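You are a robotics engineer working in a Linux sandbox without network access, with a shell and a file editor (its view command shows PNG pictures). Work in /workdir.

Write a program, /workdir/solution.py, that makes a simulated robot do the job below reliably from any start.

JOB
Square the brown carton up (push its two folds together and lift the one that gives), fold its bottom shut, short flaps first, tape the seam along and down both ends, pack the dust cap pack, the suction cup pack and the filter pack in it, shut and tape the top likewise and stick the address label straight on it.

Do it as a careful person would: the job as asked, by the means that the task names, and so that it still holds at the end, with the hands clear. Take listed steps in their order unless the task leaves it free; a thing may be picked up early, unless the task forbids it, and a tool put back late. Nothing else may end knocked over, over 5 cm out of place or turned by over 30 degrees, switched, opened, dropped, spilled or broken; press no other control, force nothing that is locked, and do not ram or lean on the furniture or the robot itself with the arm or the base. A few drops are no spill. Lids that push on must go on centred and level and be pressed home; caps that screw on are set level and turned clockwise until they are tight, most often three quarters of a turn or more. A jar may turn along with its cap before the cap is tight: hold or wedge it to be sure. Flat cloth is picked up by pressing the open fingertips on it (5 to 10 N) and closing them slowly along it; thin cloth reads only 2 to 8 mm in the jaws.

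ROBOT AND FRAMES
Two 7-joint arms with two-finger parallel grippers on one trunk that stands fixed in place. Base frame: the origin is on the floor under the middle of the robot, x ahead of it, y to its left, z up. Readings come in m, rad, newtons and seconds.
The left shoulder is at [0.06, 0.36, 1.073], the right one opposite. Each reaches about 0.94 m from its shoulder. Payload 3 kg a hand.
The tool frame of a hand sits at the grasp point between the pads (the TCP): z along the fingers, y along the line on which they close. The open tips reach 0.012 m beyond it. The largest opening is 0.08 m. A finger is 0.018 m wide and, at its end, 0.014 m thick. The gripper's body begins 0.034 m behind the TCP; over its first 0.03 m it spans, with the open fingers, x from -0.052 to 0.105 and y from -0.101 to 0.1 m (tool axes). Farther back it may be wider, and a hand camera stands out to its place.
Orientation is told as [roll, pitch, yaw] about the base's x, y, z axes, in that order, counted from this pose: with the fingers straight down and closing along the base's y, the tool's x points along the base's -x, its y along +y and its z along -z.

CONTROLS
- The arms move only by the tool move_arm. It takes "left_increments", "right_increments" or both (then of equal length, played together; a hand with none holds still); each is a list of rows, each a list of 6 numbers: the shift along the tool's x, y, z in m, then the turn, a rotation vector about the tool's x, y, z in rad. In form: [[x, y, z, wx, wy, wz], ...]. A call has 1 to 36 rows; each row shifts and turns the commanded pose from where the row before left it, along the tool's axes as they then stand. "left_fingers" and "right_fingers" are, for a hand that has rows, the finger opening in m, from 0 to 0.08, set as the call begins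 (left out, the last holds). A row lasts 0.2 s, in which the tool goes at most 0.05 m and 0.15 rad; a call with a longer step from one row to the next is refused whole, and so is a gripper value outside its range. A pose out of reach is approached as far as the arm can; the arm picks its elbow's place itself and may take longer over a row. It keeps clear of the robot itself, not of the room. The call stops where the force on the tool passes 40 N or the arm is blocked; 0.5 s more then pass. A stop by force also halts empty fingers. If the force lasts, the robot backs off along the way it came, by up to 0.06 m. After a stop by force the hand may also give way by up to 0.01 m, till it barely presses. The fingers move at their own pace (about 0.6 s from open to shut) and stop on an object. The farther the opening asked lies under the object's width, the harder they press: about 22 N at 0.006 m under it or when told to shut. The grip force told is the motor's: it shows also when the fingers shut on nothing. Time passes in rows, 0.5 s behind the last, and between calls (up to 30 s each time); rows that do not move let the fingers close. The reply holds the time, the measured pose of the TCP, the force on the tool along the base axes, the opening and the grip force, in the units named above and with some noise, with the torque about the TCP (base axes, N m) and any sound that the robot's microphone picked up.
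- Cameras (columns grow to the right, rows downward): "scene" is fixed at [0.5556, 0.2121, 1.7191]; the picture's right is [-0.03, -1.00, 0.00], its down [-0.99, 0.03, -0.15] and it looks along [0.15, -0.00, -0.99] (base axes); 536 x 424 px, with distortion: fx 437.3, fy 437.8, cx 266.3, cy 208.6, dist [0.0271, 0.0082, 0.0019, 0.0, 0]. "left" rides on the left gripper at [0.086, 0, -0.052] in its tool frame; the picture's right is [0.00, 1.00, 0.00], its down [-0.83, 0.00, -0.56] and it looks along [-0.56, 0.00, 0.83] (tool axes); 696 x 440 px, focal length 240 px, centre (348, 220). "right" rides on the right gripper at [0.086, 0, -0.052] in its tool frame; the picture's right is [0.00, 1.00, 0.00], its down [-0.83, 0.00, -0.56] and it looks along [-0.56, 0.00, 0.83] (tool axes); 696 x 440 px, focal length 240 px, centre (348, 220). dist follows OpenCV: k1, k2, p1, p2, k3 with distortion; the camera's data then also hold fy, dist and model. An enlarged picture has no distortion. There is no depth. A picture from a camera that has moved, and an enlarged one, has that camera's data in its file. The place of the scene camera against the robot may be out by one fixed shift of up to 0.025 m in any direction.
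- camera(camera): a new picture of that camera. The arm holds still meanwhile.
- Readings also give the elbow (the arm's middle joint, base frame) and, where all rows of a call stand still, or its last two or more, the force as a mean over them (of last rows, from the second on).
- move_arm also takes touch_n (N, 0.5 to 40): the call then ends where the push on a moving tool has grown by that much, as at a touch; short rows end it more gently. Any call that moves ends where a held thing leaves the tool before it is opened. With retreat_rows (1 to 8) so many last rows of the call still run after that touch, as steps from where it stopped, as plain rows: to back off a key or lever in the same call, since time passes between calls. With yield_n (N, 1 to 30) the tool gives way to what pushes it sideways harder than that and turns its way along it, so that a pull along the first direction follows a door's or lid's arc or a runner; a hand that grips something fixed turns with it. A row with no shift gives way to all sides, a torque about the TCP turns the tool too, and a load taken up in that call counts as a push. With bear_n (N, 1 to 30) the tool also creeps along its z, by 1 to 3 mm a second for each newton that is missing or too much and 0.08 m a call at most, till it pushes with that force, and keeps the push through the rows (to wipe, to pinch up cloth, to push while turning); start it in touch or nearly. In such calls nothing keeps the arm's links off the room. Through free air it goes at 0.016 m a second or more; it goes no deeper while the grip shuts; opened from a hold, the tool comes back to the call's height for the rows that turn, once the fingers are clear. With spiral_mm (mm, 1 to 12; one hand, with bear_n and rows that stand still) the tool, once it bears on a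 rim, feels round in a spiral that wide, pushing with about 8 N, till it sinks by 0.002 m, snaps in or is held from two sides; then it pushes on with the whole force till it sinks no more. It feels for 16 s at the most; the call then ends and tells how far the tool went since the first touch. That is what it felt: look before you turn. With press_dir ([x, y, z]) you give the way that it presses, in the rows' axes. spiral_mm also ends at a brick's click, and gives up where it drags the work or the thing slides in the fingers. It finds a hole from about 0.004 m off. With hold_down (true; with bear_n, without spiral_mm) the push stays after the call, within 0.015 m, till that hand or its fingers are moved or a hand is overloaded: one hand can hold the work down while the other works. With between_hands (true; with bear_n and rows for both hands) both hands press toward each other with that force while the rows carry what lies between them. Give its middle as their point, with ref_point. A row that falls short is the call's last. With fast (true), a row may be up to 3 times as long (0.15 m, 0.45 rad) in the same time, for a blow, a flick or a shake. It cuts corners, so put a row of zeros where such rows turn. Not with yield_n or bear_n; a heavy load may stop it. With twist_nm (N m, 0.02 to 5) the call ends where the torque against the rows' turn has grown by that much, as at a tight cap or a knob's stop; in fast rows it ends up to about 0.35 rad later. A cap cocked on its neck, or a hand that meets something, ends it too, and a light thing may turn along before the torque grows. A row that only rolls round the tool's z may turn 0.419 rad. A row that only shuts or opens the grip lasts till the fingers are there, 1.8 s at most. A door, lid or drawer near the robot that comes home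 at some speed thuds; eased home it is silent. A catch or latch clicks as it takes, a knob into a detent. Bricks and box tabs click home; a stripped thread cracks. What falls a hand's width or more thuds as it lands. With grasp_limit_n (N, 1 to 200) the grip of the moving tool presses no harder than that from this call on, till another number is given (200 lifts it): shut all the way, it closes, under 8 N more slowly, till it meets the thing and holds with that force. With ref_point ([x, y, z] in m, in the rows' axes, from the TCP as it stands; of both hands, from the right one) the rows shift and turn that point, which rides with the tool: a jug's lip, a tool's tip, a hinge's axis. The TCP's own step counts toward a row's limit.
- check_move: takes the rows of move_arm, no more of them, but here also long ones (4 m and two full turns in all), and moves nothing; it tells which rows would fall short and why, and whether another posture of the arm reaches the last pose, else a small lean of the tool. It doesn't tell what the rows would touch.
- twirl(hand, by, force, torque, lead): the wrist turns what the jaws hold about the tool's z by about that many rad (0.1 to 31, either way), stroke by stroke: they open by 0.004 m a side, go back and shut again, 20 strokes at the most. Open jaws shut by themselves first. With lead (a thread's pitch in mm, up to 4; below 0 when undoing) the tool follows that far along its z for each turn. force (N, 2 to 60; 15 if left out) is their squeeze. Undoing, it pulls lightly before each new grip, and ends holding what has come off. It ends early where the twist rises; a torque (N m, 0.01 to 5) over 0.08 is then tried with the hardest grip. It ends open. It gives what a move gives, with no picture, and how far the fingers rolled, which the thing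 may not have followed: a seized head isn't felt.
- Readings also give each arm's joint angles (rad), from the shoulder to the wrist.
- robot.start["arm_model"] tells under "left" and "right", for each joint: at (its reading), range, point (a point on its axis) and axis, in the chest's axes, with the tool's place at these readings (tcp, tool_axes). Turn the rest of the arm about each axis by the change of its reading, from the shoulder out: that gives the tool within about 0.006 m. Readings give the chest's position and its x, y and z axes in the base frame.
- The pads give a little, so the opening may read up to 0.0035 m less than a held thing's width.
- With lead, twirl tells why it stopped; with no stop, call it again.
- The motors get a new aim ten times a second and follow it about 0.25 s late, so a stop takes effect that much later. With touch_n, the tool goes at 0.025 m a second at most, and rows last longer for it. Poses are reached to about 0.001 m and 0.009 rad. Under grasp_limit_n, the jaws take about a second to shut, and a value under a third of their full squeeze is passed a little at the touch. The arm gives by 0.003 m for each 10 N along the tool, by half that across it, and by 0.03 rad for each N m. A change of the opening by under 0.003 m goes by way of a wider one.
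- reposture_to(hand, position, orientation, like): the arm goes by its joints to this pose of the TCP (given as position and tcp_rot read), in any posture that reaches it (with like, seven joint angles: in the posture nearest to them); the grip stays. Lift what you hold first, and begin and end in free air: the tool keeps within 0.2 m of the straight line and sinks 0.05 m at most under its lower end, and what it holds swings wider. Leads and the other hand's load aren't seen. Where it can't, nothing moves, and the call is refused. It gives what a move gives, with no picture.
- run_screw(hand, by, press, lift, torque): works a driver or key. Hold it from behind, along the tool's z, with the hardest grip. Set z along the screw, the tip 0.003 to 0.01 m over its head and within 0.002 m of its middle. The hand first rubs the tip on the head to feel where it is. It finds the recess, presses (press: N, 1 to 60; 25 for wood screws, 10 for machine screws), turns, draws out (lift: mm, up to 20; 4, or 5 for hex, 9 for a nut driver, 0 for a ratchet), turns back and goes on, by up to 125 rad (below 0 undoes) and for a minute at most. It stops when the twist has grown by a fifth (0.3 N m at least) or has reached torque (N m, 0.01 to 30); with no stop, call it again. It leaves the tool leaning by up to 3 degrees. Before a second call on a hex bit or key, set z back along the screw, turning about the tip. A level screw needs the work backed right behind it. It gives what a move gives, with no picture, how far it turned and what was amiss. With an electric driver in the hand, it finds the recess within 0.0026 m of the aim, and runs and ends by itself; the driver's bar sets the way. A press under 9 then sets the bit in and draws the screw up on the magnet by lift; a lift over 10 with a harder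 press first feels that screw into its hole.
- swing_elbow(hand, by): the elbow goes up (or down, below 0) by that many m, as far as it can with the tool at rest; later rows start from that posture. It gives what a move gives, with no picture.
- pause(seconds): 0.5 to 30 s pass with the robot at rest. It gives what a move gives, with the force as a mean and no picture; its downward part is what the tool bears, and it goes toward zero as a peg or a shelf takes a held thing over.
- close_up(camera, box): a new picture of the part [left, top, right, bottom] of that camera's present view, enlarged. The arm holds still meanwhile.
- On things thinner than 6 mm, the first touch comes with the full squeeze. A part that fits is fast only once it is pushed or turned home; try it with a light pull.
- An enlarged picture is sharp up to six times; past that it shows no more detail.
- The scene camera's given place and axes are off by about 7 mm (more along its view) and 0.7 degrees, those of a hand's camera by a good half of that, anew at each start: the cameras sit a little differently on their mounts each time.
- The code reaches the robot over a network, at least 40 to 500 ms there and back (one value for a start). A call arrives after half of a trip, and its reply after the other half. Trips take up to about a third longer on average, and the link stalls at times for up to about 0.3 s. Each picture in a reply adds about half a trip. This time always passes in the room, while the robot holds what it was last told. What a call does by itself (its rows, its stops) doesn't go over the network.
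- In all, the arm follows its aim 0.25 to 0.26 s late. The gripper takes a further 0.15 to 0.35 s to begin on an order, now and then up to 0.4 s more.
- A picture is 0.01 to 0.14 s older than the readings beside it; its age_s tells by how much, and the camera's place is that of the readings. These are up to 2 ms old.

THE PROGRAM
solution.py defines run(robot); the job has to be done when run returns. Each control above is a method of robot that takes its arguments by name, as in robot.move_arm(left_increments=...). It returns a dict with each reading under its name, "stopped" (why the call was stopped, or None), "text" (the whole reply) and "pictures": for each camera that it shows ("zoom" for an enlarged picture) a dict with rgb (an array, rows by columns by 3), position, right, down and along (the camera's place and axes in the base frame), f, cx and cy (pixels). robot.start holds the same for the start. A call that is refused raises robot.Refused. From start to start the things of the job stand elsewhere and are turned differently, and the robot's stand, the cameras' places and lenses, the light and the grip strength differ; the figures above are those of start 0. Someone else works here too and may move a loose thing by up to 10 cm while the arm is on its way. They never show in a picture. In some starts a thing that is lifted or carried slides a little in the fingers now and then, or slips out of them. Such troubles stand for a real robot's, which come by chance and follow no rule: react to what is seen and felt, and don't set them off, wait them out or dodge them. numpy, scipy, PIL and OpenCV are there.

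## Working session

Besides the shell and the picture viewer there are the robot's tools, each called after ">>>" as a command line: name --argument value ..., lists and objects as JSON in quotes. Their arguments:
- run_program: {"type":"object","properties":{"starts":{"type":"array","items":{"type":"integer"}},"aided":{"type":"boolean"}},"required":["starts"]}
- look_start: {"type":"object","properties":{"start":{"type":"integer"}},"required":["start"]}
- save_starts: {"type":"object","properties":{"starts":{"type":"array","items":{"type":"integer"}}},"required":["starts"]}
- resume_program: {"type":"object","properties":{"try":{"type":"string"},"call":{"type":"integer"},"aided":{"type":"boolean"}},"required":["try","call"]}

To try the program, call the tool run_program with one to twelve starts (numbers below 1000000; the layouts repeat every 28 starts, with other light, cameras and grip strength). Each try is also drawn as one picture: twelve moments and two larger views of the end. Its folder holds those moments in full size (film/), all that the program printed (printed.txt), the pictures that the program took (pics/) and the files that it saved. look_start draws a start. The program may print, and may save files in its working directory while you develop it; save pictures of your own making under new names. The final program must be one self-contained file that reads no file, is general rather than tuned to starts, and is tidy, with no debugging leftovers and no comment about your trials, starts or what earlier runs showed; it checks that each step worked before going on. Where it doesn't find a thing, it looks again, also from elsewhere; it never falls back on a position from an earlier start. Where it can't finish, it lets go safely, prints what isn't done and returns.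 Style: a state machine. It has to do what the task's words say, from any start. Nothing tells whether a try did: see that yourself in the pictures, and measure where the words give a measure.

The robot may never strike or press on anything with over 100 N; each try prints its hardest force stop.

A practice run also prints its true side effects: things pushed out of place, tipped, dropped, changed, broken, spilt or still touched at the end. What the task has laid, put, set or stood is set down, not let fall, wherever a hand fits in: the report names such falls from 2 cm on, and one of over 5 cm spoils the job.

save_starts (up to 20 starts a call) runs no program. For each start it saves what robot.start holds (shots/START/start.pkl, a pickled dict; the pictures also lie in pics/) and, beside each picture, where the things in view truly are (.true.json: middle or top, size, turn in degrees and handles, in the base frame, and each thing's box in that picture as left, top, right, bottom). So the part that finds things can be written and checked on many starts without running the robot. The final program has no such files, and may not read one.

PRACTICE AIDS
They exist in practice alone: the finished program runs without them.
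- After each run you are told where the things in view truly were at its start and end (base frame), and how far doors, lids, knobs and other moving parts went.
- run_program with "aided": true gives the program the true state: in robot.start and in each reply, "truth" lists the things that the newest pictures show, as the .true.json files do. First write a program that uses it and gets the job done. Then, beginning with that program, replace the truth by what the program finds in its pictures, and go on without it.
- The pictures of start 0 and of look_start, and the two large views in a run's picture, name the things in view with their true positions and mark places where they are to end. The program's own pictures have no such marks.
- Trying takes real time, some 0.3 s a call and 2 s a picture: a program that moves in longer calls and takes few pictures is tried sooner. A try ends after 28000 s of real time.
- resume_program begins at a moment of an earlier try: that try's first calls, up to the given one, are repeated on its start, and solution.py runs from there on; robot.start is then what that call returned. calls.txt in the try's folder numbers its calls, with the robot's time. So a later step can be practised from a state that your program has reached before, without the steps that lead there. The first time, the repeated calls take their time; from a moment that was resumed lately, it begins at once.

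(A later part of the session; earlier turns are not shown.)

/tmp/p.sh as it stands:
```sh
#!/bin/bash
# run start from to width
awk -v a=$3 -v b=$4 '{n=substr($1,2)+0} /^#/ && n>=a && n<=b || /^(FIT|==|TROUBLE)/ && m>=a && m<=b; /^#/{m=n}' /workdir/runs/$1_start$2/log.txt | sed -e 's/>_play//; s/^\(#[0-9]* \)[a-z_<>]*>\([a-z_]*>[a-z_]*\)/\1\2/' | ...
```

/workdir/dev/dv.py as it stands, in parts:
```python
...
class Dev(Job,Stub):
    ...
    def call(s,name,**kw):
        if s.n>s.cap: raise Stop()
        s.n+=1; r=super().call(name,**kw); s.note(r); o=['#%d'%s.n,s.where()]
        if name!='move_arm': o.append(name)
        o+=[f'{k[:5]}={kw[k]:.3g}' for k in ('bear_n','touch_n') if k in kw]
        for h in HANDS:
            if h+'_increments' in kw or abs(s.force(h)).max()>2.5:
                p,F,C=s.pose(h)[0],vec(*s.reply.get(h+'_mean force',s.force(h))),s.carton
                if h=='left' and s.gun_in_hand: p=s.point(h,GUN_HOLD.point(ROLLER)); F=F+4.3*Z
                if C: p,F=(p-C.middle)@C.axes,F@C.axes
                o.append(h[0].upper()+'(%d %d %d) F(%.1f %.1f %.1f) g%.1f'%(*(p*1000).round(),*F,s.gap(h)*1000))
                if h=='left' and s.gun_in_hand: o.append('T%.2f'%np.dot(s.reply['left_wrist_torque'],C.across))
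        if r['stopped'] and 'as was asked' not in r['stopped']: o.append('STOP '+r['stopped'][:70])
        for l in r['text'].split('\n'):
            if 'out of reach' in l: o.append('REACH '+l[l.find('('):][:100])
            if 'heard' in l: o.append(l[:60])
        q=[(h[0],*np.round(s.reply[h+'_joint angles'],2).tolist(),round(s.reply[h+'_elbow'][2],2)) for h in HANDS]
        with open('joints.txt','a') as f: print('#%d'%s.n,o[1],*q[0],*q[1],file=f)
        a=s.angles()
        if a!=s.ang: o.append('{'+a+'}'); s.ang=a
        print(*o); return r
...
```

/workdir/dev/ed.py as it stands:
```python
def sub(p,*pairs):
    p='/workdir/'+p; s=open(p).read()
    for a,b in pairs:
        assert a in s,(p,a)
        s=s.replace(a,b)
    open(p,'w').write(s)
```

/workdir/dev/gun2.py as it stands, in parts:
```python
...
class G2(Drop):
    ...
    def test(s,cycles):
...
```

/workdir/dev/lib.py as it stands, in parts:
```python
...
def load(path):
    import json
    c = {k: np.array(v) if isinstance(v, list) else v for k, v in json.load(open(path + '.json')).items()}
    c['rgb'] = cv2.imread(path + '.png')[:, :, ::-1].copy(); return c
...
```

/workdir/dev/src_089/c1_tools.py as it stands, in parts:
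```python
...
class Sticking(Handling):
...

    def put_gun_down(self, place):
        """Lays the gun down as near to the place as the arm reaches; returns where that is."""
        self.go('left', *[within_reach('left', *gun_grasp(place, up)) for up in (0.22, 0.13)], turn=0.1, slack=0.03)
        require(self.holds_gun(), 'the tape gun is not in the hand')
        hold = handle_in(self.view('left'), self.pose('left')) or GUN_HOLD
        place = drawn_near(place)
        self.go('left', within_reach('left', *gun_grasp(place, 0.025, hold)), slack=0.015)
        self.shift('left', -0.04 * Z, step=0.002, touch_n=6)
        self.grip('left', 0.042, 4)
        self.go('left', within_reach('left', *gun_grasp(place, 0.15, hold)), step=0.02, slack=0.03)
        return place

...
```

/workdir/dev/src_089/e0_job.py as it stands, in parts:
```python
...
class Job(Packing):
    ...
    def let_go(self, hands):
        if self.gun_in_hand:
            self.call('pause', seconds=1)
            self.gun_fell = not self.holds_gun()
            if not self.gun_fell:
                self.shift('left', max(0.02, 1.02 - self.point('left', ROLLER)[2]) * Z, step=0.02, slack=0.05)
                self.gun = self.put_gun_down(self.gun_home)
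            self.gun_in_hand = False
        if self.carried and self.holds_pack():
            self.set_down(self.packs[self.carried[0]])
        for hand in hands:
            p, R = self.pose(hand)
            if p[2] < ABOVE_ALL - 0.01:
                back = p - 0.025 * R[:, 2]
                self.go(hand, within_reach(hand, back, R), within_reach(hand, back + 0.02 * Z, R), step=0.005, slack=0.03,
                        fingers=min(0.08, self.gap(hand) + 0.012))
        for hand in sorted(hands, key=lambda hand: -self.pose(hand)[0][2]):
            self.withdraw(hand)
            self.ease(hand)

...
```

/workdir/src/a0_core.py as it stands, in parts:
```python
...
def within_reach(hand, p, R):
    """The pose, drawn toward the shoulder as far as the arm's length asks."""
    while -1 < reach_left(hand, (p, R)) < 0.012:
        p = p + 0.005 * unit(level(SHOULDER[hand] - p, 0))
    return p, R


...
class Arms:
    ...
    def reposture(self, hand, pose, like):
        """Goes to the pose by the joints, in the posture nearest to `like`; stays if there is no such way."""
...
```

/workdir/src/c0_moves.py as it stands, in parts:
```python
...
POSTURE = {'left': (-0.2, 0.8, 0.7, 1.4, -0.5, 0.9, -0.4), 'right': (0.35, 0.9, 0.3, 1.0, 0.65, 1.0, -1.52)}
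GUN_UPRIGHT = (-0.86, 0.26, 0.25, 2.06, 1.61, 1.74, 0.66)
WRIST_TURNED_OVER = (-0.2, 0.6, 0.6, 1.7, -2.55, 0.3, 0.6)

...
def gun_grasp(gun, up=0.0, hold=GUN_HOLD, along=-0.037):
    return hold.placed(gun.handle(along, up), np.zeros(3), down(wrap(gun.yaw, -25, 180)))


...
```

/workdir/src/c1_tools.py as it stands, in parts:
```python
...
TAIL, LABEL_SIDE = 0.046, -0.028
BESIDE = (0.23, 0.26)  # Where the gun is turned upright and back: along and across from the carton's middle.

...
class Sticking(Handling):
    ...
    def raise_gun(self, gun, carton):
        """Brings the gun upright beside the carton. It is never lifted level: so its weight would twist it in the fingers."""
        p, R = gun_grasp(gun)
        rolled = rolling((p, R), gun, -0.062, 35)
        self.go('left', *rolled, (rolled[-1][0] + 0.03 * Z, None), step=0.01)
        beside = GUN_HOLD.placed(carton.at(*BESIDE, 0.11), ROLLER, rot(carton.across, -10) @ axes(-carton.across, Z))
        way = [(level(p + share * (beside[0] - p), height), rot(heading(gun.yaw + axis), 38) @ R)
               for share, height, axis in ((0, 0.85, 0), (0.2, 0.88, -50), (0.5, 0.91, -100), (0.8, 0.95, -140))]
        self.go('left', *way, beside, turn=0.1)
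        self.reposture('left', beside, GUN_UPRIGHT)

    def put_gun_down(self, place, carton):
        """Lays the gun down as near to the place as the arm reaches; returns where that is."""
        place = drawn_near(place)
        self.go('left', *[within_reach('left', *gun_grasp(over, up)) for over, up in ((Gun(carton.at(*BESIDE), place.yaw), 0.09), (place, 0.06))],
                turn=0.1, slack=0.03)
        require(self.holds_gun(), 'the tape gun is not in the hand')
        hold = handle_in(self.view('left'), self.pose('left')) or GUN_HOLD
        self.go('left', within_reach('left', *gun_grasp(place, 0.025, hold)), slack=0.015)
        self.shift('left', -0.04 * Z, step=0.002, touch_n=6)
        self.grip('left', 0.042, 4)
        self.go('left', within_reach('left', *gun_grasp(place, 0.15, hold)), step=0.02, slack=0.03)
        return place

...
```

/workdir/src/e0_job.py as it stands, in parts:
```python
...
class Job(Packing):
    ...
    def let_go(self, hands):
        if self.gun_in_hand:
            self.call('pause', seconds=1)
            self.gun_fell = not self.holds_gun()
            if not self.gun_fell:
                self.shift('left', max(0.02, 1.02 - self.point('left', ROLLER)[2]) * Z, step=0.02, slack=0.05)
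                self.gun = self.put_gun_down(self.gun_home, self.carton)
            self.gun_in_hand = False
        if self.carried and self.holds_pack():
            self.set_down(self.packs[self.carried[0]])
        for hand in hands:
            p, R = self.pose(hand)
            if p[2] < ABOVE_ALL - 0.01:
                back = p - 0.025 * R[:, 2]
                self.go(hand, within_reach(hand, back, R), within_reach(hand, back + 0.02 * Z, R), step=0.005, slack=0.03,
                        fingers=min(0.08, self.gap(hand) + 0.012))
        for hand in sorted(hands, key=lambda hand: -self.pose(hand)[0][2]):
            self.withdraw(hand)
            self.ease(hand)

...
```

>>> run_program --starts '[0,3,8,16,48]' --aided true

```text
start 0: the program ran to its end; ended at 223 s after 99 calls; force stops 0; side effects: none; picture: runs/091_start0/film.png
truly, at the start (base frame, m): brown carton middle [0.686, 0.379, 0.742], turned -57.0 degrees; dust cap pack middle [0.656, 0.03, 0.76], turned -29.0 degrees; brown carton inside top [0.65, 0.356, 0.818], turned -57.0 degrees; suction cup pack middle [0.898, 0.153, 0.758], turned -148.0 degrees; filter pack middle [0.612, -0.077, 0.756], turned 0.0 degrees; address label middle [0.841, -0.001, 0.815], turned -83.0 degrees; brown carton left bottom flap middle [0.598, 0.364, 0.748], turned to 0.0 degrees (shut 90.0, open 0.0); brown carton front bottom flap middle [0.613, 0.332, 0.742], turned to 0.0 degrees (shut 90.0, open 0.0); brown carton left wall middle [0.667, 0.409, 0.748], turned to 2.0 degrees (shut 90.0, open 0.0); brown carton right bottom flap middle [0.718, 0.179, 0.744], turned to -0.0 degrees (shut 90.0, open 0.0); brown carton back bottom flap middle [0.695, 0.206, 0.751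], turned to 0.0 degrees (shut 90.0, open 0.0); brown carton left top flap middle [0.736, 0.454, 0.748], turned to 0.0 degrees (shut 90.0, open 0.0)
truly, at the end (base frame, m): dust cap pack middle [0.656, 0.03, 0.76], turned -29.0 degrees; brown carton inside top [0.649, 0.349, 0.818], turned -55.0 degrees; suction cup pack middle [0.898, 0.153, 0.758], turned -148.0 degrees; filter pack middle [0.612, -0.077, 0.756], turned 0.0 degrees; address label middle [0.841, -0.001, 0.815], turned -83.0 degrees; red tape gun middle [0.551, 0.47, 0.768], turned 4.0 degrees; brown carton left wall middle [0.664, 0.402, 0.748], turned to 2.0 degrees (shut 90.0, open 0.0); brown carton left bottom flap middle [0.596, 0.355, 0.748], turned to -0.1 degrees (shut 90.0, open 0.0); brown carton left top flap middle [0.731, 0.449, 0.748], turned to -0.0 degrees (shut 90.0, open 0.0); brown carton front bottom flap middle [0.613, 0.324, 0.742], turned to 0.5 degrees (shut 90.0, open 0.0); brown carton front top flap middle [0.755, 0.423, 0.742], turned to 0.2 degrees (shut 90.0, open 0.0)
truly, parts that move: brown carton left bottom flap turns from 90 (shut) to 0 (open) degrees: 0 at the start, -0.1 to 0 on the way, -0.1 at the end; brown carton front bottom flap turns from 90 (shut) to 0 (open) degrees: 0 at the start, 0 to 0.5 on the way, 0.5 at the end; brown carton left wall turns from 90 (shut) to 0 (open) degrees: 2 at the start, 2 to 2 on the way, 2 at the end; brown carton right bottom flap turns from 90 (shut) to 0 (open) degrees: -0 at the start, -0.1 to 0.1 on the way, -0.1 at the end; brown carton back bottom flap turns from 90 (shut) to 0 (open) degrees: 0 at the start, 0 to 0.2 on the way, 0.2 at the end; brown carton left top flap turns from 90 (shut) to 0 (open)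 degrees: 0 at the start, 0 to 0.4 on the way, -0 at the end; brown carton front top flap turns from 90 (shut) to 0 (open) degrees: 0 at the start, 0 to 0.2 on the way, 0.2 at the end; brown carton back wall turns from 90 (shut) to 0 (open) degrees: 178 at the start, 178 to 178 on the way, 178 at the end
; done; 0; calls; 13; 
-11 [-0.5  0.   1.   2.9  2.5  1.5 -0.6]; (0.75 0.60) y-3 t0; r0.78 #67 (0.66 0.47) y-40 t2> (0.75 0.59) y-1 t0; p0.28 #99 (0.55 0.47) y4 t174> (0.55 0.47) y4 t174

start 3: the program ran to its end; ended at 173 s after 65 calls; force stops 0; side effects: none; picture: runs/091_start3/film.png
truly, at the start (base frame, m): dust cap pack middle [0.608, 0.06, 0.76], turned -164.0 degrees; brown carton inside top [0.712, 0.36, 0.818], turned -91.0 degrees; suction cup pack middle [0.726, 0.033, 0.758], turned -123.0 degrees; filter pack middle [0.616, -0.065, 0.756], turned -125.0 degrees; address label middle [0.833, -0.049, 0.815], turned -90.0 degrees; label feeder middle [0.859, -0.049, 0.777], turned -90.0 degrees; brown carton front bottom flap middle [0.667, 0.361, 0.742], turned to 0.0 degrees (shut 90.0, open 0.0); brown carton left bottom flap middle [0.672, 0.396, 0.748], turned to 0.0 degrees (shut 90.0, open 0.0); brown carton back bottom flap middle [0.665, 0.211, 0.751], turned to 0.0 degrees (shut 90.0, open 0.0); brown carton right bottom flap middle [0.669, 0.176, 0.744], turned to -0.0 degrees (shut 90.0, open 0.0); brown carton left wall middle [0.754, 0.395, 0.748], turned to 2.0 degrees (shut 90.0, open 0.0); brown carton back wall middle [0.752, 0.21, 0.751], turned to 178.0 degrees (shut 90.0, open 0.0); brown carton right wall middle [0.751, 0.174, 0.744], turned to 2.0 degrees (shut 90.0, open 0.0)
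truly, at the end (base frame, m): brown carton middle [0.754, 0.36, 0.742], turned -91.0 degrees; dust cap pack middle [0.608, 0.06, 0.76], turned -164.0 degrees; brown carton inside top [0.712, 0.36, 0.818], turned -91.0 degrees; suction cup pack middle [0.726, 0.033, 0.758], turned -123.0 degrees; filter pack middle [0.616, -0.065, 0.756], turned -125.0 degrees; address label middle [0.833, -0.049, 0.815], turned -90.0 degrees; red tape gun middle [0.594, 0.711, 0.767], turned 16.0 degrees; brown carton left bottom flap middle [0.672, 0.396, 0.748], turned to 0.0 degrees (shut 90.0, open 0.0); brown carton front bottom flap middle [0.667, 0.361, 0.742], turned to 0.0 degrees (shut 90.0, open 0.0)
truly, parts that move: brown carton front bottom flap turns from 90 (shut) to 0 (open) degrees: 0 at the start, 0 to 0 on the way, 0 at the end; brown carton left bottom flap turns from 90 (shut) to 0 (open) degrees: 0 at the start, 0 to 0 on the way, 0 at the end; brown carton back bottom flap turns from 90 (shut) to 0 (open) degrees: 0 at the start, 0 to 0 on the way, 0 at the end; brown carton right bottom flap turns from 90 (shut) to 0 (open) degrees: -0 at the start, -0 to -0 on the way, -0 at the end; brown carton left wall turns from 90 (shut) to 0 (open) degrees: 2 at the start, 2 to 2 on the way, 2 at the end; brown carton back wall turns from 90 (shut) to 0 (open) degrees: 178 at the start, 178 to 178 on the way, 178 at the end; brown carton right wall turns from 90 (shut) to 0 (open) degrees: 2 at the start, 2 to 2 on the way, 2 at the end; brown carton left top flap turns from 90 (shut) to 0 (open) degrees: 0 at the start, 0 to 0 on the way, 0 at the end
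; done; 0; calls; 13; 
-12 [-1.7  0.   2.2  2.9  2.5  1.5 -0.6]; (0.74 0.67) y5 t0; r0.58 #65 (0.59 0.71) y16 t174> (0.59 0.71) y16 t174

start 8: the program ran to its end; ended at 93 s after 44 calls; force stops 0; side effects: tape gun is still touched; picture: runs/091_start8/film.png
truly, at the start (base frame, m): dust cap pack middle [0.679, 0.056, 0.76], turned -109.0 degrees; brown carton inside top [0.675, 0.412, 0.818], turned -70.0 degrees; suction cup pack middle [0.779, 0.084, 0.758], turned 122.0 degrees; filter pack middle [0.683, -0.067, 0.756], turned 144.0 degrees; address label middle [0.912, 0.062, 0.815], turned -85.0 degrees; brown carton left bottom flap middle [0.625, 0.431, 0.748], turned to 0.0 degrees (shut 90.0, open 0.0); brown carton front bottom flap middle [0.634, 0.397, 0.742], turned to 0.0 degrees (shut 90.0, open 0.0); brown carton left wall middle [0.703, 0.459, 0.748], turned to 2.0 degrees (shut 90.0, open 0.0); brown carton back bottom flap middle [0.685, 0.256, 0.751], turned to 0.0 degrees (shut 90.0, open 0.0); brown carton left top flap middle [0.78, 0.487, 0.748], turned to 0.0 degrees (shut 90.0, open 0.0); brown carton back wall middle [0.766, 0.285, 0.751], turned to 178.0 degrees (shut 90.0, open 0.0)
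truly, at the end (base frame, m): brown carton middle [0.715, 0.426, 0.742], turned -70.0 degrees; dust cap pack middle [0.679, 0.056, 0.76], turned -109.0 degrees; brown carton inside top [0.675, 0.412, 0.818], turned -70.0 degrees; suction cup pack middle [0.779, 0.084, 0.758], turned 122.0 degrees; filter pack middle [0.683, -0.067, 0.756], turned 144.0 degrees; address label middle [0.912, 0.062, 0.815], turned -85.0 degrees; red tape gun middle [0.773, 0.642, 0.824], turned -5.0 degrees; brown carton left top flap middle [0.78, 0.487, 0.748], turned to 0.0 degrees (shut 90.0, open 0.0); brown carton left wall middle [0.703, 0.459, 0.748], turned to 2.0 degrees (shut 90.0, open 0.0); brown carton front top flap middle [0.796, 0.456, 0.742], turned to 0.0 degrees (shut 90.0, open 0.0); brown carton left bottom flap middle [0.625, 0.431, 0.748], turned to 0.0 degrees (shut 90.0, open 0.0); brown carton front bottom flap middle [0.634, 0.397, 0.742], turned to 0.0 degrees (shut 90.0, open 0.0); brown carton back top flap middle [0.847, 0.315, 0.751], turned to 0.0 degrees (shut 90.0, open 0.0); brown carton back wall middle [0.766, 0.285, 0.751], turned to 178.0 degrees (shut 90.0, open 0.0); brown carton back bottom flap middle [0.685, 0.256, 0.751], turned to 0.0 degrees (shut 90.0, open 0.0); brown carton right bottom flap middle [0.7, 0.224, 0.744], turned to -0.0 degrees (shut 90.0, open 0.0)
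truly, parts that move: brown carton left bottom flap turns from 90 (shut) to 0 (open) degrees: 0 at the start, 0 to 0 on the way, 0 at the end; brown carton front bottom flap turns from 90 (shut) to 0 (open) degrees: 0 at the start, 0 to 0 on the way, 0 at the end; brown carton left wall turns from 90 (shut) to 0 (open) degrees: 2 at the start, 2 to 2 on the way, 2 at the end; brown carton back bottom flap turns from 90 (shut) to 0 (open) degrees: 0 at the start, 0 to 0 on the way, 0 at the end; brown carton left top flap turns from 90 (shut) to 0 (open) degrees: 0 at the start, 0 to 0 on the way, 0 at the end; brown carton back wall turns from 90 (shut) to 0 (open) degrees: 178 at the start, 178 to 178 on the way, 178 at the end; brown carton front top flap turns from 90 (shut) to 0 (open) degrees: 0 at the start, 0 to 0 on the way, 0 at the end; brown carton back top flap turns from 90 (shut) to 0 (open) degrees: 0 at the start, 0 to 0 on the way, 0 at the end
; done; 0; calls; 13; 
-12 [-1.7 -0.2  2.2  2.7  2.6  1.6 -0.5]; END a pose was out of reach

start 16: the program ran to its end; ended at 140 s after 61 calls; force stops 1, the hardest at 40 N; side effects: tape gun on the floor; picture: runs/091_start16/film.png
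truly, at the start (base frame, m): dust cap pack middle [0.708, -0.02, 0.76], turned -30.0 degrees; brown carton inside top [0.742, 0.341, 0.818], turned -128.0 degrees; suction cup pack middle [0.85, -0.11, 0.758], turned 35.0 degrees; filter pack middle [0.634, -0.13, 0.756], turned 29.0 degrees; address label middle [0.851, 0.021, 0.815], turned -89.0 degrees; brown carton back bottom flap middle [0.615, 0.249, 0.751], turned to 0.0 degrees (shut 90.0, open 0.0); brown carton back wall middle [0.684, 0.196, 0.751], turned to 178.0 degrees (shut 90.0, open 0.0); brown carton right wall middle [0.662, 0.168, 0.744], turned to 2.0 degrees (shut 90.0, open 0.0); brown carton front bottom flap middle [0.707, 0.368, 0.742], turned to 0.0 degrees (shut 90.0, open 0.0); brown carton left bottom flap middle [0.732, 0.393, 0.748], turned to 0.0 degrees (shut 90.0, open 0.0); brown carton back top flap middle [0.752, 0.144, 0.751], turned to 0.0 degrees (shut 90.0, open 0.0); brown carton right top flap middle [0.728, 0.118, 0.744], turned to -0.0 degrees (shut 90.0, open 0.0); brown carton left wall middle [0.797, 0.343, 0.748], turned to 2.0 degrees (shut 90.0, open 0.0)
truly, at the end (base frame, m): dust cap pack middle [0.708, -0.02, 0.76], turned -30.0 degrees; brown carton inside top [0.749, 0.332, 0.819], turned -129.0 degrees; suction cup pack middle [0.85, -0.11, 0.758], turned 35.0 degrees; filter pack middle [0.634, -0.13, 0.756], turned 29.0 degrees; address label middle [0.851, 0.021, 0.815], turned -89.0 degrees
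truly, parts that move: brown carton back bottom flap turns from 90 (shut) to 0 (open) degrees: 0 at the start, 0 to 0 on the way, 0 at the end; brown carton back wall turns from 90 (shut) to 0 (open) degrees: 178 at the start, 178 to 178 on the way, 178 at the end; brown carton right wall turns from 90 (shut) to 0 (open) degrees: 2 at the start, 2 to 2 on the way, 2 at the end; brown carton front bottom flap turns from 90 (shut) to 0 (open) degrees: 0 at the start, -0.3 to 0 on the way, -0.3 at the end; brown carton left bottom flap turns from 90 (shut) to 0 (open) degrees: 0 at the start, 0 to 0.7 on the way, 0.7 at the end; brown carton back top flap turns from 90 (shut) to 0 (open) degrees: 0 at the start, 0 to 0 on the way, 0 at the end; brown carton right top flap turns from 90 (shut) to 0 (open) degrees: -0 at the start, -0 to -0 on the way, 0 at the end; brown carton left wall turns from 90 (shut) to 0 (open) degrees: 2 at the start, 2 to 2 on the way, 2 at the end
; done; 0; calls; 13; 
-12 [-0.5  0.1  1.   2.9  2.5  1.5 -0.6]; (0.75 0.66) y-26 t0; r0.77 #61 None> (0.51 0.50) y-94 t-1

start 48: the program ran to its end; ended at 261 s after 113 calls; force stops 0; side effects: none; picture: runs/091_start48/film.png
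truly, at the start (base frame, m): dust cap pack middle [0.563, 0.02, 0.76], turned -89.0 degrees; brown carton inside top [0.715, 0.388, 0.818], turned -103.0 degrees; suction cup pack middle [0.667, -0.102, 0.758], turned 172.0 degrees; filter pack middle [0.668, -0.005, 0.756], turned 79.0 degrees; address label middle [0.841, -0.066, 0.815], turned -100.0 degrees; label feeder middle [0.866, -0.071, 0.777], turned -100.0 degrees; brown carton back bottom flap middle [0.638, 0.251, 0.751], turned to 0.0 degrees (shut 90.0, open 0.0); brown carton front bottom flap middle [0.671, 0.398, 0.742], turned to 0.0 degrees (shut 90.0, open 0.0); brown carton left bottom flap middle [0.683, 0.431, 0.748], turned to 0.0 degrees (shut 90.0, open 0.0); brown carton right bottom flap middle [0.635, 0.216, 0.744], turned to -0.0 degrees (shut 90.0, open 0.0); brown carton back wall middle [0.723, 0.232, 0.751], turned to 178.0 degrees (shut 90.0, open 0.0); brown carton left wall middle [0.763, 0.413, 0.748], turned to 2.0 degrees (shut 90.0, open 0.0); brown carton right wall middle [0.715, 0.198, 0.744], turned to 2.0 degrees (shut 90.0, open 0.0); brown carton right top flap middle [0.795, 0.18, 0.744], turned to -0.0 degrees (shut 90.0, open 0.0)
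truly, at the end (base frame, m): dust cap pack middle [0.563, 0.02, 0.76], turned -89.0 degrees; brown carton inside top [0.715, 0.387, 0.819], turned -103.0 degrees; suction cup pack middle [0.667, -0.102, 0.758], turned 172.0 degrees; filter pack middle [0.668, -0.005, 0.756], turned 79.0 degrees; address label middle [0.841, -0.066, 0.815], turned -100.0 degrees; red tape gun middle [0.603, 0.489, 0.767], turned 20.0 degrees; brown carton left bottom flap middle [0.683, 0.43, 0.748], turned to 0.5 degrees (shut 90.0, open 0.0); brown carton front bottom flap middle [0.672, 0.397, 0.742], turned to -0.1 degrees (shut 90.0, open 0.0)
truly, parts that move: brown carton back bottom flap turns from 90 (shut) to 0 (open) degrees: 0 at the start, 0 to 0 on the way, 0 at the end; brown carton front bottom flap turns from 90 (shut) to 0 (open) degrees: 0 at the start, -0.1 to 0.1 on the way, -0.1 at the end; brown carton left bottom flap turns from 90 (shut) to 0 (open) degrees: 0 at the start, 0 to 0.5 on the way, 0.5 at the end; brown carton right bottom flap turns from 90 (shut) to 0 (open) degrees: -0 at the start, -0 to -0 on the way, -0 at the end; brown carton back wall turns from 90 (shut) to 0 (open) degrees: 178 at the start, 178 to 178 on the way, 178 at the end; brown carton left wall turns from 90 (shut) to 0 (open) degrees: 2 at the start, 2 to 2 on the way, 2 at the end; brown carton right wall turns from 90 (shut) to 0 (open) degrees: 2 at the start, 2 to 2 on the way, 2 at the end; brown carton right top flap turns from 90 (shut) to 0 (open) degrees: -0 at the start, -0 to -0 on the way, -0 at the end
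; done; 0; calls; 13; 
-11 [-0.5  0.   1.   2.9  2.5  1.5 -0.6]; (0.72 0.61) y-2 t0; r0.69 #81 (0.63 0.43) y-39 t92> (0.72 0.61) y-2 t0; p0.39 #113 (0.60 0.49) y20 t173> (0.60 0.49) y20 t173
```

```bash
cd /workdir; sed -n '23,31p' runs/091_start3/joints.txt | cut -d' ' -f1-11; echo;  sed -n '23,31p' runs/091_start0/joints.txt | cut -d' ' -f1-11; echo; sed -n '31,44p' runs/091_start8/joints.txt | cut -d' ' -f1-11; /tmp/p.sh 091 8 38 44 200; /tmp/p.sh 091 16 44 61 160 | grep -v withdraw; python3 -c "
import pickle;s=pickle.load(open('shots/0/start.pkl','rb'));print(s['arm_model']['left']['range'])"
```

```text
#23 raise_gun l -1.78 0.79 1.38 2.08 1.14 1.18 0.75 1.28
#25 gun_hold l -1.78 0.79 1.38 2.08 1.14 1.18 0.75 1.28
#26  l -1.72 0.01 2.24 2.92 2.52 1.53 -0.61 1.39
#27  l -1.49 0.45 1.0 1.96 1.44 1.46 0.92 1.34
#28 return_gun>put_gun_down l -0.71 0.76 0.47 1.6 -0.4 1.1 -0.01 1.25
#29 return_gun>put_gun_down l -0.71 0.93 0.44 1.32 -0.44 1.19 -0.1 1.2
#30 return_gun>put_gun_down l -0.71 0.93 0.44 1.32 -0.44 1.19 -0.1 1.2
#31 return_gun>put_gun_down l -0.7 0.99 0.42 1.3 -0.45 1.14 -0.1 1.19
#32 return_gun>put_gun_down l -0.68 1.04 0.4 1.28 -0.46 1.11 -0.1 1.17

#23 raise_gun l -1.78 0.81 1.39 2.08 1.13 1.18 0.76 1.28
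#24 raise_gun>reposture l -0.85 0.27 0.23 2.05 1.62 1.74 0.67 1.36
#25 gun_hold l -0.85 0.27 0.23 2.05 1.62 1.74 0.67 1.36
#26  l -0.47 0.0 0.98 2.91 2.5 1.53 -0.6 1.39
#27  l -0.91 0.28 0.31 1.97 1.64 1.68 0.91 1.35
#28 return_gun>put_gun_down l -0.38 0.54 0.16 1.83 -0.17 0.98 -0.19 1.3
#29 return_gun>put_gun_down l -0.4 0.85 0.12 1.38 -0.18 1.12 -0.27 1.22
#30 return_gun>put_gun_down l -0.4 0.85 0.12 1.38 -0.18 1.12 -0.27 1.22
#31 return_gun>put_gun_down l -0.4 0.87 0.12 1.43 -0.18 1.02 -0.27 1.21

#31 raise_gun l -0.13 0.95 -0.17 1.32 -0.6 1.01 0.13 1.19
#32 raise_gun l -1.4 0.6 1.1 1.94 0.9 1.01 0.08 1.31
#33 raise_gun l -1.52 0.7 1.23 1.98 1.3 1.2 0.7 1.3
#35 gun_hold l -1.52 0.7 1.23 1.98 1.3 1.2 0.7 1.3
#36  l -1.65 -0.2 2.25 2.72 2.64 1.55 -0.46 1.37
#37  l -2.65 -0.68 1.92 1.93 2.27 2.1 1.11 1.3
#38 return_gun>put_gun_down l -2.38 -1.47 1.65 1.54 1.31 1.63 -0.84 1.1
#39 return_gun>put_gun_down l -2.86 -1.63 1.54 1.06 1.48 1.7 -0.86 1.06
#40 return_gun>put_gun_down l -2.86 -1.63 1.54 1.06 1.48 1.7 -0.86 1.06
#41 return_gun>put_gun_down l -2.86 -1.61 1.57 1.06 1.44 1.69 -0.86 1.06
#42 return_gun>put_gun_down l -2.86 -1.61 1.57 1.06 1.44 1.68 -0.87 1.06
#43 return_gun>put_gun_down l -2.86 -1.62 1.58 1.06 1.45 1.68 -0.87 1.06
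#44 return_gun>put_gun_down l -2.86 -1.64 1.54 1.06 1.49 1.69 -0.87 1.05
#38 return_gun>put_gun_down L(315 136 -7) F(0.2 1.1 0.6) g21.8 T0.22
#39 return_gun>put_gun_down L(429 242 -34) F(-0.1 -0.3 -0.3) g21.8 T0.27 REACH (row 5: joint 1 at its end (1 is at the shoulder); short by 0.027 m and 0.0 rad)
#40 return_gun>put_gun_down camera L(429 242 -34) F(-0.1 -0.3 -0.3) g21.8 T0.27
FIT #40 handle_in [-0.4  0.   1.8] -10.5  true [ 2.  -1.3  0.2] -11.5
#41 return_gun>put_gun_down L(429 244 -35) F(0.0 -0.1 -0.5) g21.8 T0.24 REACH (row 1: joint 1 at its end (1 is at the shoulder); short by 0.02 m and 0.017 rad)
#42 return_gun>put_gun_down L(428 242 -36) F(0.0 0.6 0.1) g21.8 T0.26 REACH (row 1: joint 1 at its end (1 is at the shoulder); short by 0.043 m and 0.017 rad)
#43 return_gun>put_gun_down L(429 241 -37) F(0.5 -0.5 -0.3) g21.8 T0.29 REACH (row 1: joint 1 at its end (1 is at the shoulder); short by 0.039 m and 0.035 rad)
#44 return_gun>put_gun_down L(429 241 -38) F(-0.1 0.2 -0.7) g21.8 T0.28 REACH (row 1: joint 1 at its end (1 is at the shoulder); short by 0.035 m and 0.017 rad)
TROUBLE #44 return_gun a pose was out of reach
#44 raise_gun L(368 178 -67) F(-0.5 1.0 -0.1) g22.0 T0.21
#45 raise_gun L(346 213 201) F(0.1 0.3 1.0) g22.0 T0.27
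#46 raise_gun L(347 214 198) F(0.8 -0.2 -0.4) g49.7 T-0.01 STOP stopped in row 1 (left hand): the force on the tool passed its limit a
#47 raise_gun L(347 213 198) F(0.2 -0.1 4.3) g0.0 T0.00 heard: thud
#48 recover>let_go pause
#49 recover>let_go L(196 296 174) F(0.1 1.0 0.1) g11.7
#51 let_go>ease L(106 371 235) F(-0.3 -0.1 0.0) g11.7
#52 ease>reposture reposture_to
== #52 right_fallen_gun t=110 real=67
#53 overview>travel L(129 251 218) F(0.8 0.8 -0.6) g80.0
#54 search>overview camera
FIT #54 gun_in  1 [0.943 0.41 ] 171.2 [0.19] cpu 5.8 guess [ 222. -165.  171.] roll -90 tilt -1 err [432.1 -92.4  85.2]
#55 overview>travel L(152 71 213) F(-0.5 -0.2 0.5) g80.0
#56 search>overview camera
FIT #56 gun_in  1 [0.946 0.295] 155.1 [0.15] cpu 6.1 guess [ 224. -280.  155.] roll -90 tilt -1 err [ 434.6 -206.7   69.1]
#57 overview>travel L(256 422 237) F(0.5 0.0 0.0) g80.0
#58 search>overview camera
FIT #58 gun_in  1 [0.896 0.481] 123.1 [0.14] cpu 5.7 guess [175. -94. 123.] roll -90 tilt -1 err [385.  -21.4  37.1]
TROUBLE #58 right_fallen_gun the tape gun is not to be seen
#60 let_go>ease L(106 372 235) F(-0.6 0.1 -0.2) g80.0
#61 ease>reposture reposture_to
[[-2.86234, 2.86234], [-1.72788, 1.72788], [-2.86234, 2.86234], [0.10472, 3.03687], [-2.86234, 2.86234], [-0.57596, 3.12414], [-3.64774, 2.07694]]
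```

```bash
cd /workdir; for r in 089_start5 087_start5 084_start8 089_start0 087_start31 087_start44; do echo -n "$r min j1 in tape/return: "; grep "lay_tape\|round_edge\|put_gun\|cut>" runs/$r/joints.txt | awk '{if($4<m)m=$4}END{print m}'; done
python3 - <<'E'
import sys; sys.path.insert(0,'dev')
from ed import sub
sub('src/c1_tools.py',("((0, 0.85, 0), (0.2, 0.88, -50), (0.5, 0.91, -100), (0.8, 0.95, -140))","((0, 0.87, 0), (0.1, 0.92, -50), (0.3, 0.98, -100), (0.5, 1.04, -140))"),
("        self.reposture('left', beside, GUN_UPRIGHT)\n","        self.call('swing_elbow', hand='left', by=0.15)\n"),("BESIDE = (0.23, 0.26)","BESIDE = (0.29, 0.23)"),
("[within_reach('left', *gun_grasp(over, up)) for over, up in ((Gun(carton.at(*BESIDE), place.yaw), 0.09), (place, 0.06))],\n                turn","[within_reach('left', *gun_grasp(place, up)) for up in (0.11, 0.07)], turn"),
("def put_gun_down(self, place, carton)","def put_gun_down(self, place)"))
sub('src/e0_job.py',("put_gun_down(self.gun_home, self.carton)","put_gun_down(self.gun_home)"))
sub('src/c0_moves.py',("GUN_UPRIGHT = (-0.86, 0.26, 0.25, 2.06, 1.61, 1.74, 0.66)\n",""))
sub('dev/dv.py',("        if name!='move_arm': o.append(name)","        if name!='move_arm': o.append(name)\n        if name=='swing_elbow': o.append(r['text'][:120].replace('\\n',' '))"))
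E
cat > solution.py <<'E'
import sys; sys.path.insert(0,'/workdir/dev')
from gun2 import *
def run(robot): G2(robot).test(['put_gun_down','raise_gun']*2)
E
```

```text
089_start5 min j1 in tape/return: -1.39
087_start5 min j1 in tape/return: -0.61
084_start8 min j1 in tape/return: -0.49
089_start0 min j1 in tape/return: -0.93
087_start31 min j1 in tape/return: -0.36
087_start44 min j1 in tape/return: -0.87
```

>>> run_program --starts '[3,8,16]' --aided true

```text
start 3: the program ran to its end; ended at 177 s after 64 calls; force stops 0; side effects: tape gun on the floor; picture: runs/092_start3/film.png
truly, at the start (base frame, m): dust cap pack middle [0.608, 0.06, 0.76], turned -164.0 degrees; brown carton inside top [0.712, 0.36, 0.818], turned -91.0 degrees; suction cup pack middle [0.726, 0.033, 0.758], turned -123.0 degrees; filter pack middle [0.616, -0.065, 0.756], turned -125.0 degrees; address label middle [0.833, -0.049, 0.815], turned -90.0 degrees; label feeder middle [0.859, -0.049, 0.777], turned -90.0 degrees; brown carton front bottom flap middle [0.667, 0.361, 0.742], turned to 0.0 degrees (shut 90.0, open 0.0); brown carton left bottom flap middle [0.672, 0.396, 0.748], turned to 0.0 degrees (shut 90.0, open 0.0); brown carton back bottom flap middle [0.665, 0.211, 0.751], turned to 0.0 degrees (shut 90.0, open 0.0); brown carton right bottom flap middle [0.669, 0.176, 0.744], turned to -0.0 degrees (shut 90.0, open 0.0); brown carton left wall middle [0.754, 0.395, 0.748], turned to 2.0 degrees (shut 90.0, open 0.0); brown carton back wall middle [0.752, 0.21, 0.751], turned to 178.0 degrees (shut 90.0, open 0.0); brown carton right wall middle [0.751, 0.174, 0.744], turned to 2.0 degrees (shut 90.0, open 0.0)
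truly, at the end (base frame, m): brown carton middle [0.754, 0.36, 0.742], turned -91.0 degrees; dust cap pack middle [0.608, 0.06, 0.76], turned -164.0 degrees; brown carton inside top [0.712, 0.36, 0.818], turned -91.0 degrees; suction cup pack middle [0.726, 0.033, 0.758], turned -123.0 degrees; filter pack middle [0.616, -0.065, 0.756], turned -125.0 degrees; address label middle [0.833, -0.049, 0.815], turned -90.0 degrees; brown carton left bottom flap middle [0.672, 0.396, 0.748], turned to 0.0 degrees (shut 90.0, open 0.0); brown carton front bottom flap middle [0.667, 0.361, 0.742], turned to 0.0 degrees (shut 90.0, open 0.0)
truly, parts that move: brown carton front bottom flap turns from 90 (shut) to 0 (open) degrees: 0 at the start, 0 to 0 on the way, 0 at the end; brown carton left bottom flap turns from 90 (shut) to 0 (open) degrees: 0 at the start, 0 to 0 on the way, 0 at the end; brown carton back bottom flap turns from 90 (shut) to 0 (open) degrees: 0 at the start, 0 to 0 on the way, 0 at the end; brown carton right bottom flap turns from 90 (shut) to 0 (open) degrees: -0 at the start, -0 to -0 on the way, -0 at the end; brown carton left wall turns from 90 (shut) to 0 (open) degrees: 2 at the start, 2 to 2 on the way, 2 at the end; brown carton back wall turns from 90 (shut) to 0 (open) degrees: 178 at the start, 178 to 178 on the way, 178 at the end; brown carton right wall turns from 90 (shut) to 0 (open) degrees: 2 at the start, 2 to 2 on the way, 2 at the end; brown carton left top flap turns from 90 (shut) to 0 (open) degrees: 0 at the start, 0 to 0 on the way, 0 at the end
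; done; 0; calls; 13; 
-12 [-0.5  0.   1.   2.9  2.5  1.5 -0.6]; (0.73 0.67) y4 t0; p0.35 #64 None> (0.66 0.58) y70 t-1

start 8: the program ran to its end; ended at 214 s after 98 calls; force stops 0; side effects: none; picture: runs/092_start8/film.png
truly, at the start (base frame, m): dust cap pack middle [0.679, 0.056, 0.76], turned -109.0 degrees; brown carton inside top [0.675, 0.412, 0.818], turned -70.0 degrees; suction cup pack middle [0.779, 0.084, 0.758], turned 122.0 degrees; filter pack middle [0.683, -0.067, 0.756], turned 144.0 degrees; address label middle [0.912, 0.062, 0.815], turned -85.0 degrees; brown carton left bottom flap middle [0.625, 0.431, 0.748], turned to 0.0 degrees (shut 90.0, open 0.0); brown carton front bottom flap middle [0.634, 0.397, 0.742], turned to 0.0 degrees (shut 90.0, open 0.0); brown carton left wall middle [0.703, 0.459, 0.748], turned to 2.0 degrees (shut 90.0, open 0.0); brown carton back bottom flap middle [0.685, 0.256, 0.751], turned to 0.0 degrees (shut 90.0, open 0.0); brown carton left top flap middle [0.78, 0.487, 0.748], turned to 0.0 degrees (shut 90.0, open 0.0); brown carton back wall middle [0.766, 0.285, 0.751], turned to 178.0 degrees (shut 90.0, open 0.0)
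truly, at the end (base frame, m): brown carton middle [0.715, 0.426, 0.742], turned -70.0 degrees; dust cap pack middle [0.679, 0.056, 0.76], turned -109.0 degrees; brown carton inside top [0.675, 0.412, 0.818], turned -70.0 degrees; suction cup pack middle [0.779, 0.084, 0.758], turned 122.0 degrees; filter pack middle [0.683, -0.067, 0.756], turned 144.0 degrees; address label middle [0.912, 0.062, 0.815], turned -85.0 degrees; red tape gun middle [0.712, 0.546, 0.774], turned -10.0 degrees; brown carton left bottom flap middle [0.625, 0.431, 0.748], turned to -0.0 degrees (shut 90.0, open 0.0); brown carton left wall middle [0.703, 0.459, 0.748], turned to 2.0 degrees (shut 90.0, open 0.0); brown carton front bottom flap middle [0.634, 0.397, 0.742], turned to 0.1 degrees (shut 90.0, open 0.0); brown carton left top flap middle [0.78, 0.487, 0.748], turned to 0.3 degrees (shut 90.0, open 0.0)
truly, parts that move: brown carton left bottom flap turns from 90 (shut) to 0 (open) degrees: 0 at the start, 0 to 0 on the way, -0 at the end; brown carton front bottom flap turns from 90 (shut) to 0 (open) degrees: 0 at the start, 0 to 0.1 on the way, 0.1 at the end; brown carton left wall turns from 90 (shut) to 0 (open) degrees: 2 at the start, 2 to 2 on the way, 2 at the end; brown carton back bottom flap turns from 90 (shut) to 0 (open) degrees: 0 at the start, 0 to 0 on the way, -0 at the end; brown carton left top flap turns from 90 (shut) to 0 (open) degrees: 0 at the start, 0 to 0.3 on the way, 0.3 at the end; brown carton back wall turns from 90 (shut) to 0 (open) degrees: 178 at the start, 178 to 178 on the way, 178 at the end; brown carton front top flap turns from 90 (shut) to 0 (open) degrees: 0 at the start, 0 to 0 on the way, 0 at the end; brown carton back top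 flap turns from 90 (shut) to 0 (open) degrees: 0 at the start, 0 to 0 on the way, 0 at the end
; done; 0; calls; 13; 
-12 [-0.4  0.2  0.9  2.7  2.5  1.4 -0.7]; (0.78 0.67) y-4 t0; EARLY #55 stopped in row 7 (left hand): the held t; p0.26 #75 (0.73 0.69) y-9 t0> (0.78 0.66) y-4 t0; r0.68 #98 (0.71 0.55) y-10 t171> (0.71 0.55) y-10 t171

start 16: the program ran to its end; ended at 140 s after 65 calls; force stops 0; side effects: none; picture: runs/092_start16/film.png
truly, at the start (base frame, m): dust cap pack middle [0.708, -0.02, 0.76], turned -30.0 degrees; brown carton inside top [0.742, 0.341, 0.818], turned -128.0 degrees; suction cup pack middle [0.85, -0.11, 0.758], turned 35.0 degrees; filter pack middle [0.634, -0.13, 0.756], turned 29.0 degrees; address label middle [0.851, 0.021, 0.815], turned -89.0 degrees; brown carton back bottom flap middle [0.615, 0.249, 0.751], turned to 0.0 degrees (shut 90.0, open 0.0); brown carton back wall middle [0.684, 0.196, 0.751], turned to 178.0 degrees (shut 90.0, open 0.0); brown carton right wall middle [0.662, 0.168, 0.744], turned to 2.0 degrees (shut 90.0, open 0.0); brown carton front bottom flap middle [0.707, 0.368, 0.742], turned to 0.0 degrees (shut 90.0, open 0.0); brown carton left bottom flap middle [0.732, 0.393, 0.748], turned to 0.0 degrees (shut 90.0, open 0.0); brown carton back top flap middle [0.752, 0.144, 0.751], turned to 0.0 degrees (shut 90.0, open 0.0); brown carton right top flap middle [0.728, 0.118, 0.744], turned to -0.0 degrees (shut 90.0, open 0.0); brown carton left wall middle [0.797, 0.343, 0.748], turned to 2.0 degrees (shut 90.0, open 0.0)
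truly, at the end (base frame, m): brown carton middle [0.775, 0.315, 0.742], turned -128.0 degrees; dust cap pack middle [0.708, -0.02, 0.76], turned -30.0 degrees; brown carton inside top [0.742, 0.341, 0.818], turned -128.0 degrees; suction cup pack middle [0.85, -0.11, 0.758], turned 35.0 degrees; filter pack middle [0.634, -0.13, 0.756], turned 29.0 degrees; address label middle [0.851, 0.021, 0.815], turned -89.0 degrees; red tape gun middle [0.656, 0.563, 0.767], turned 51.0 degrees; brown carton left bottom flap middle [0.732, 0.393, 0.748], turned to 0.0 degrees (shut 90.0, open 0.0); brown carton front bottom flap middle [0.707, 0.368, 0.742], turned to 0.0 degrees (shut 90.0, open 0.0)
truly, parts that move: brown carton back bottom flap turns from 90 (shut) to 0 (open) degrees: 0 at the start, 0 to 0 on the way, 0 at the end; brown carton back wall turns from 90 (shut) to 0 (open) degrees: 178 at the start, 178 to 178 on the way, 178 at the end; brown carton right wall turns from 90 (shut) to 0 (open) degrees: 2 at the start, 2 to 2 on the way, 2 at the end; brown carton front bottom flap turns from 90 (shut) to 0 (open) degrees: 0 at the start, 0 to 0 on the way, 0 at the end; brown carton left bottom flap turns from 90 (shut) to 0 (open) degrees: 0 at the start, 0 to 0 on the way, 0 at the end; brown carton back top flap turns from 90 (shut) to 0 (open) degrees: 0 at the start, 0 to 0 on the way, 0 at the end; brown carton right top flap turns from 90 (shut) to 0 (open) degrees: -0 at the start, -0 to -0 on the way, -0 at the end; brown carton left wall turns from 90 (shut) to 0 (open) degrees: 2 at the start, 2 to 2 on the way, 2 at the end
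; done; 0; calls; 13; 
-12 [-0.6  0.1  1.1  2.9  2.5  1.5 -0.6]; (0.75 0.66) y-26 t0; p0.38 #65 (0.66 0.56) y51 t176> (0.66 0.56) y51 t176
```

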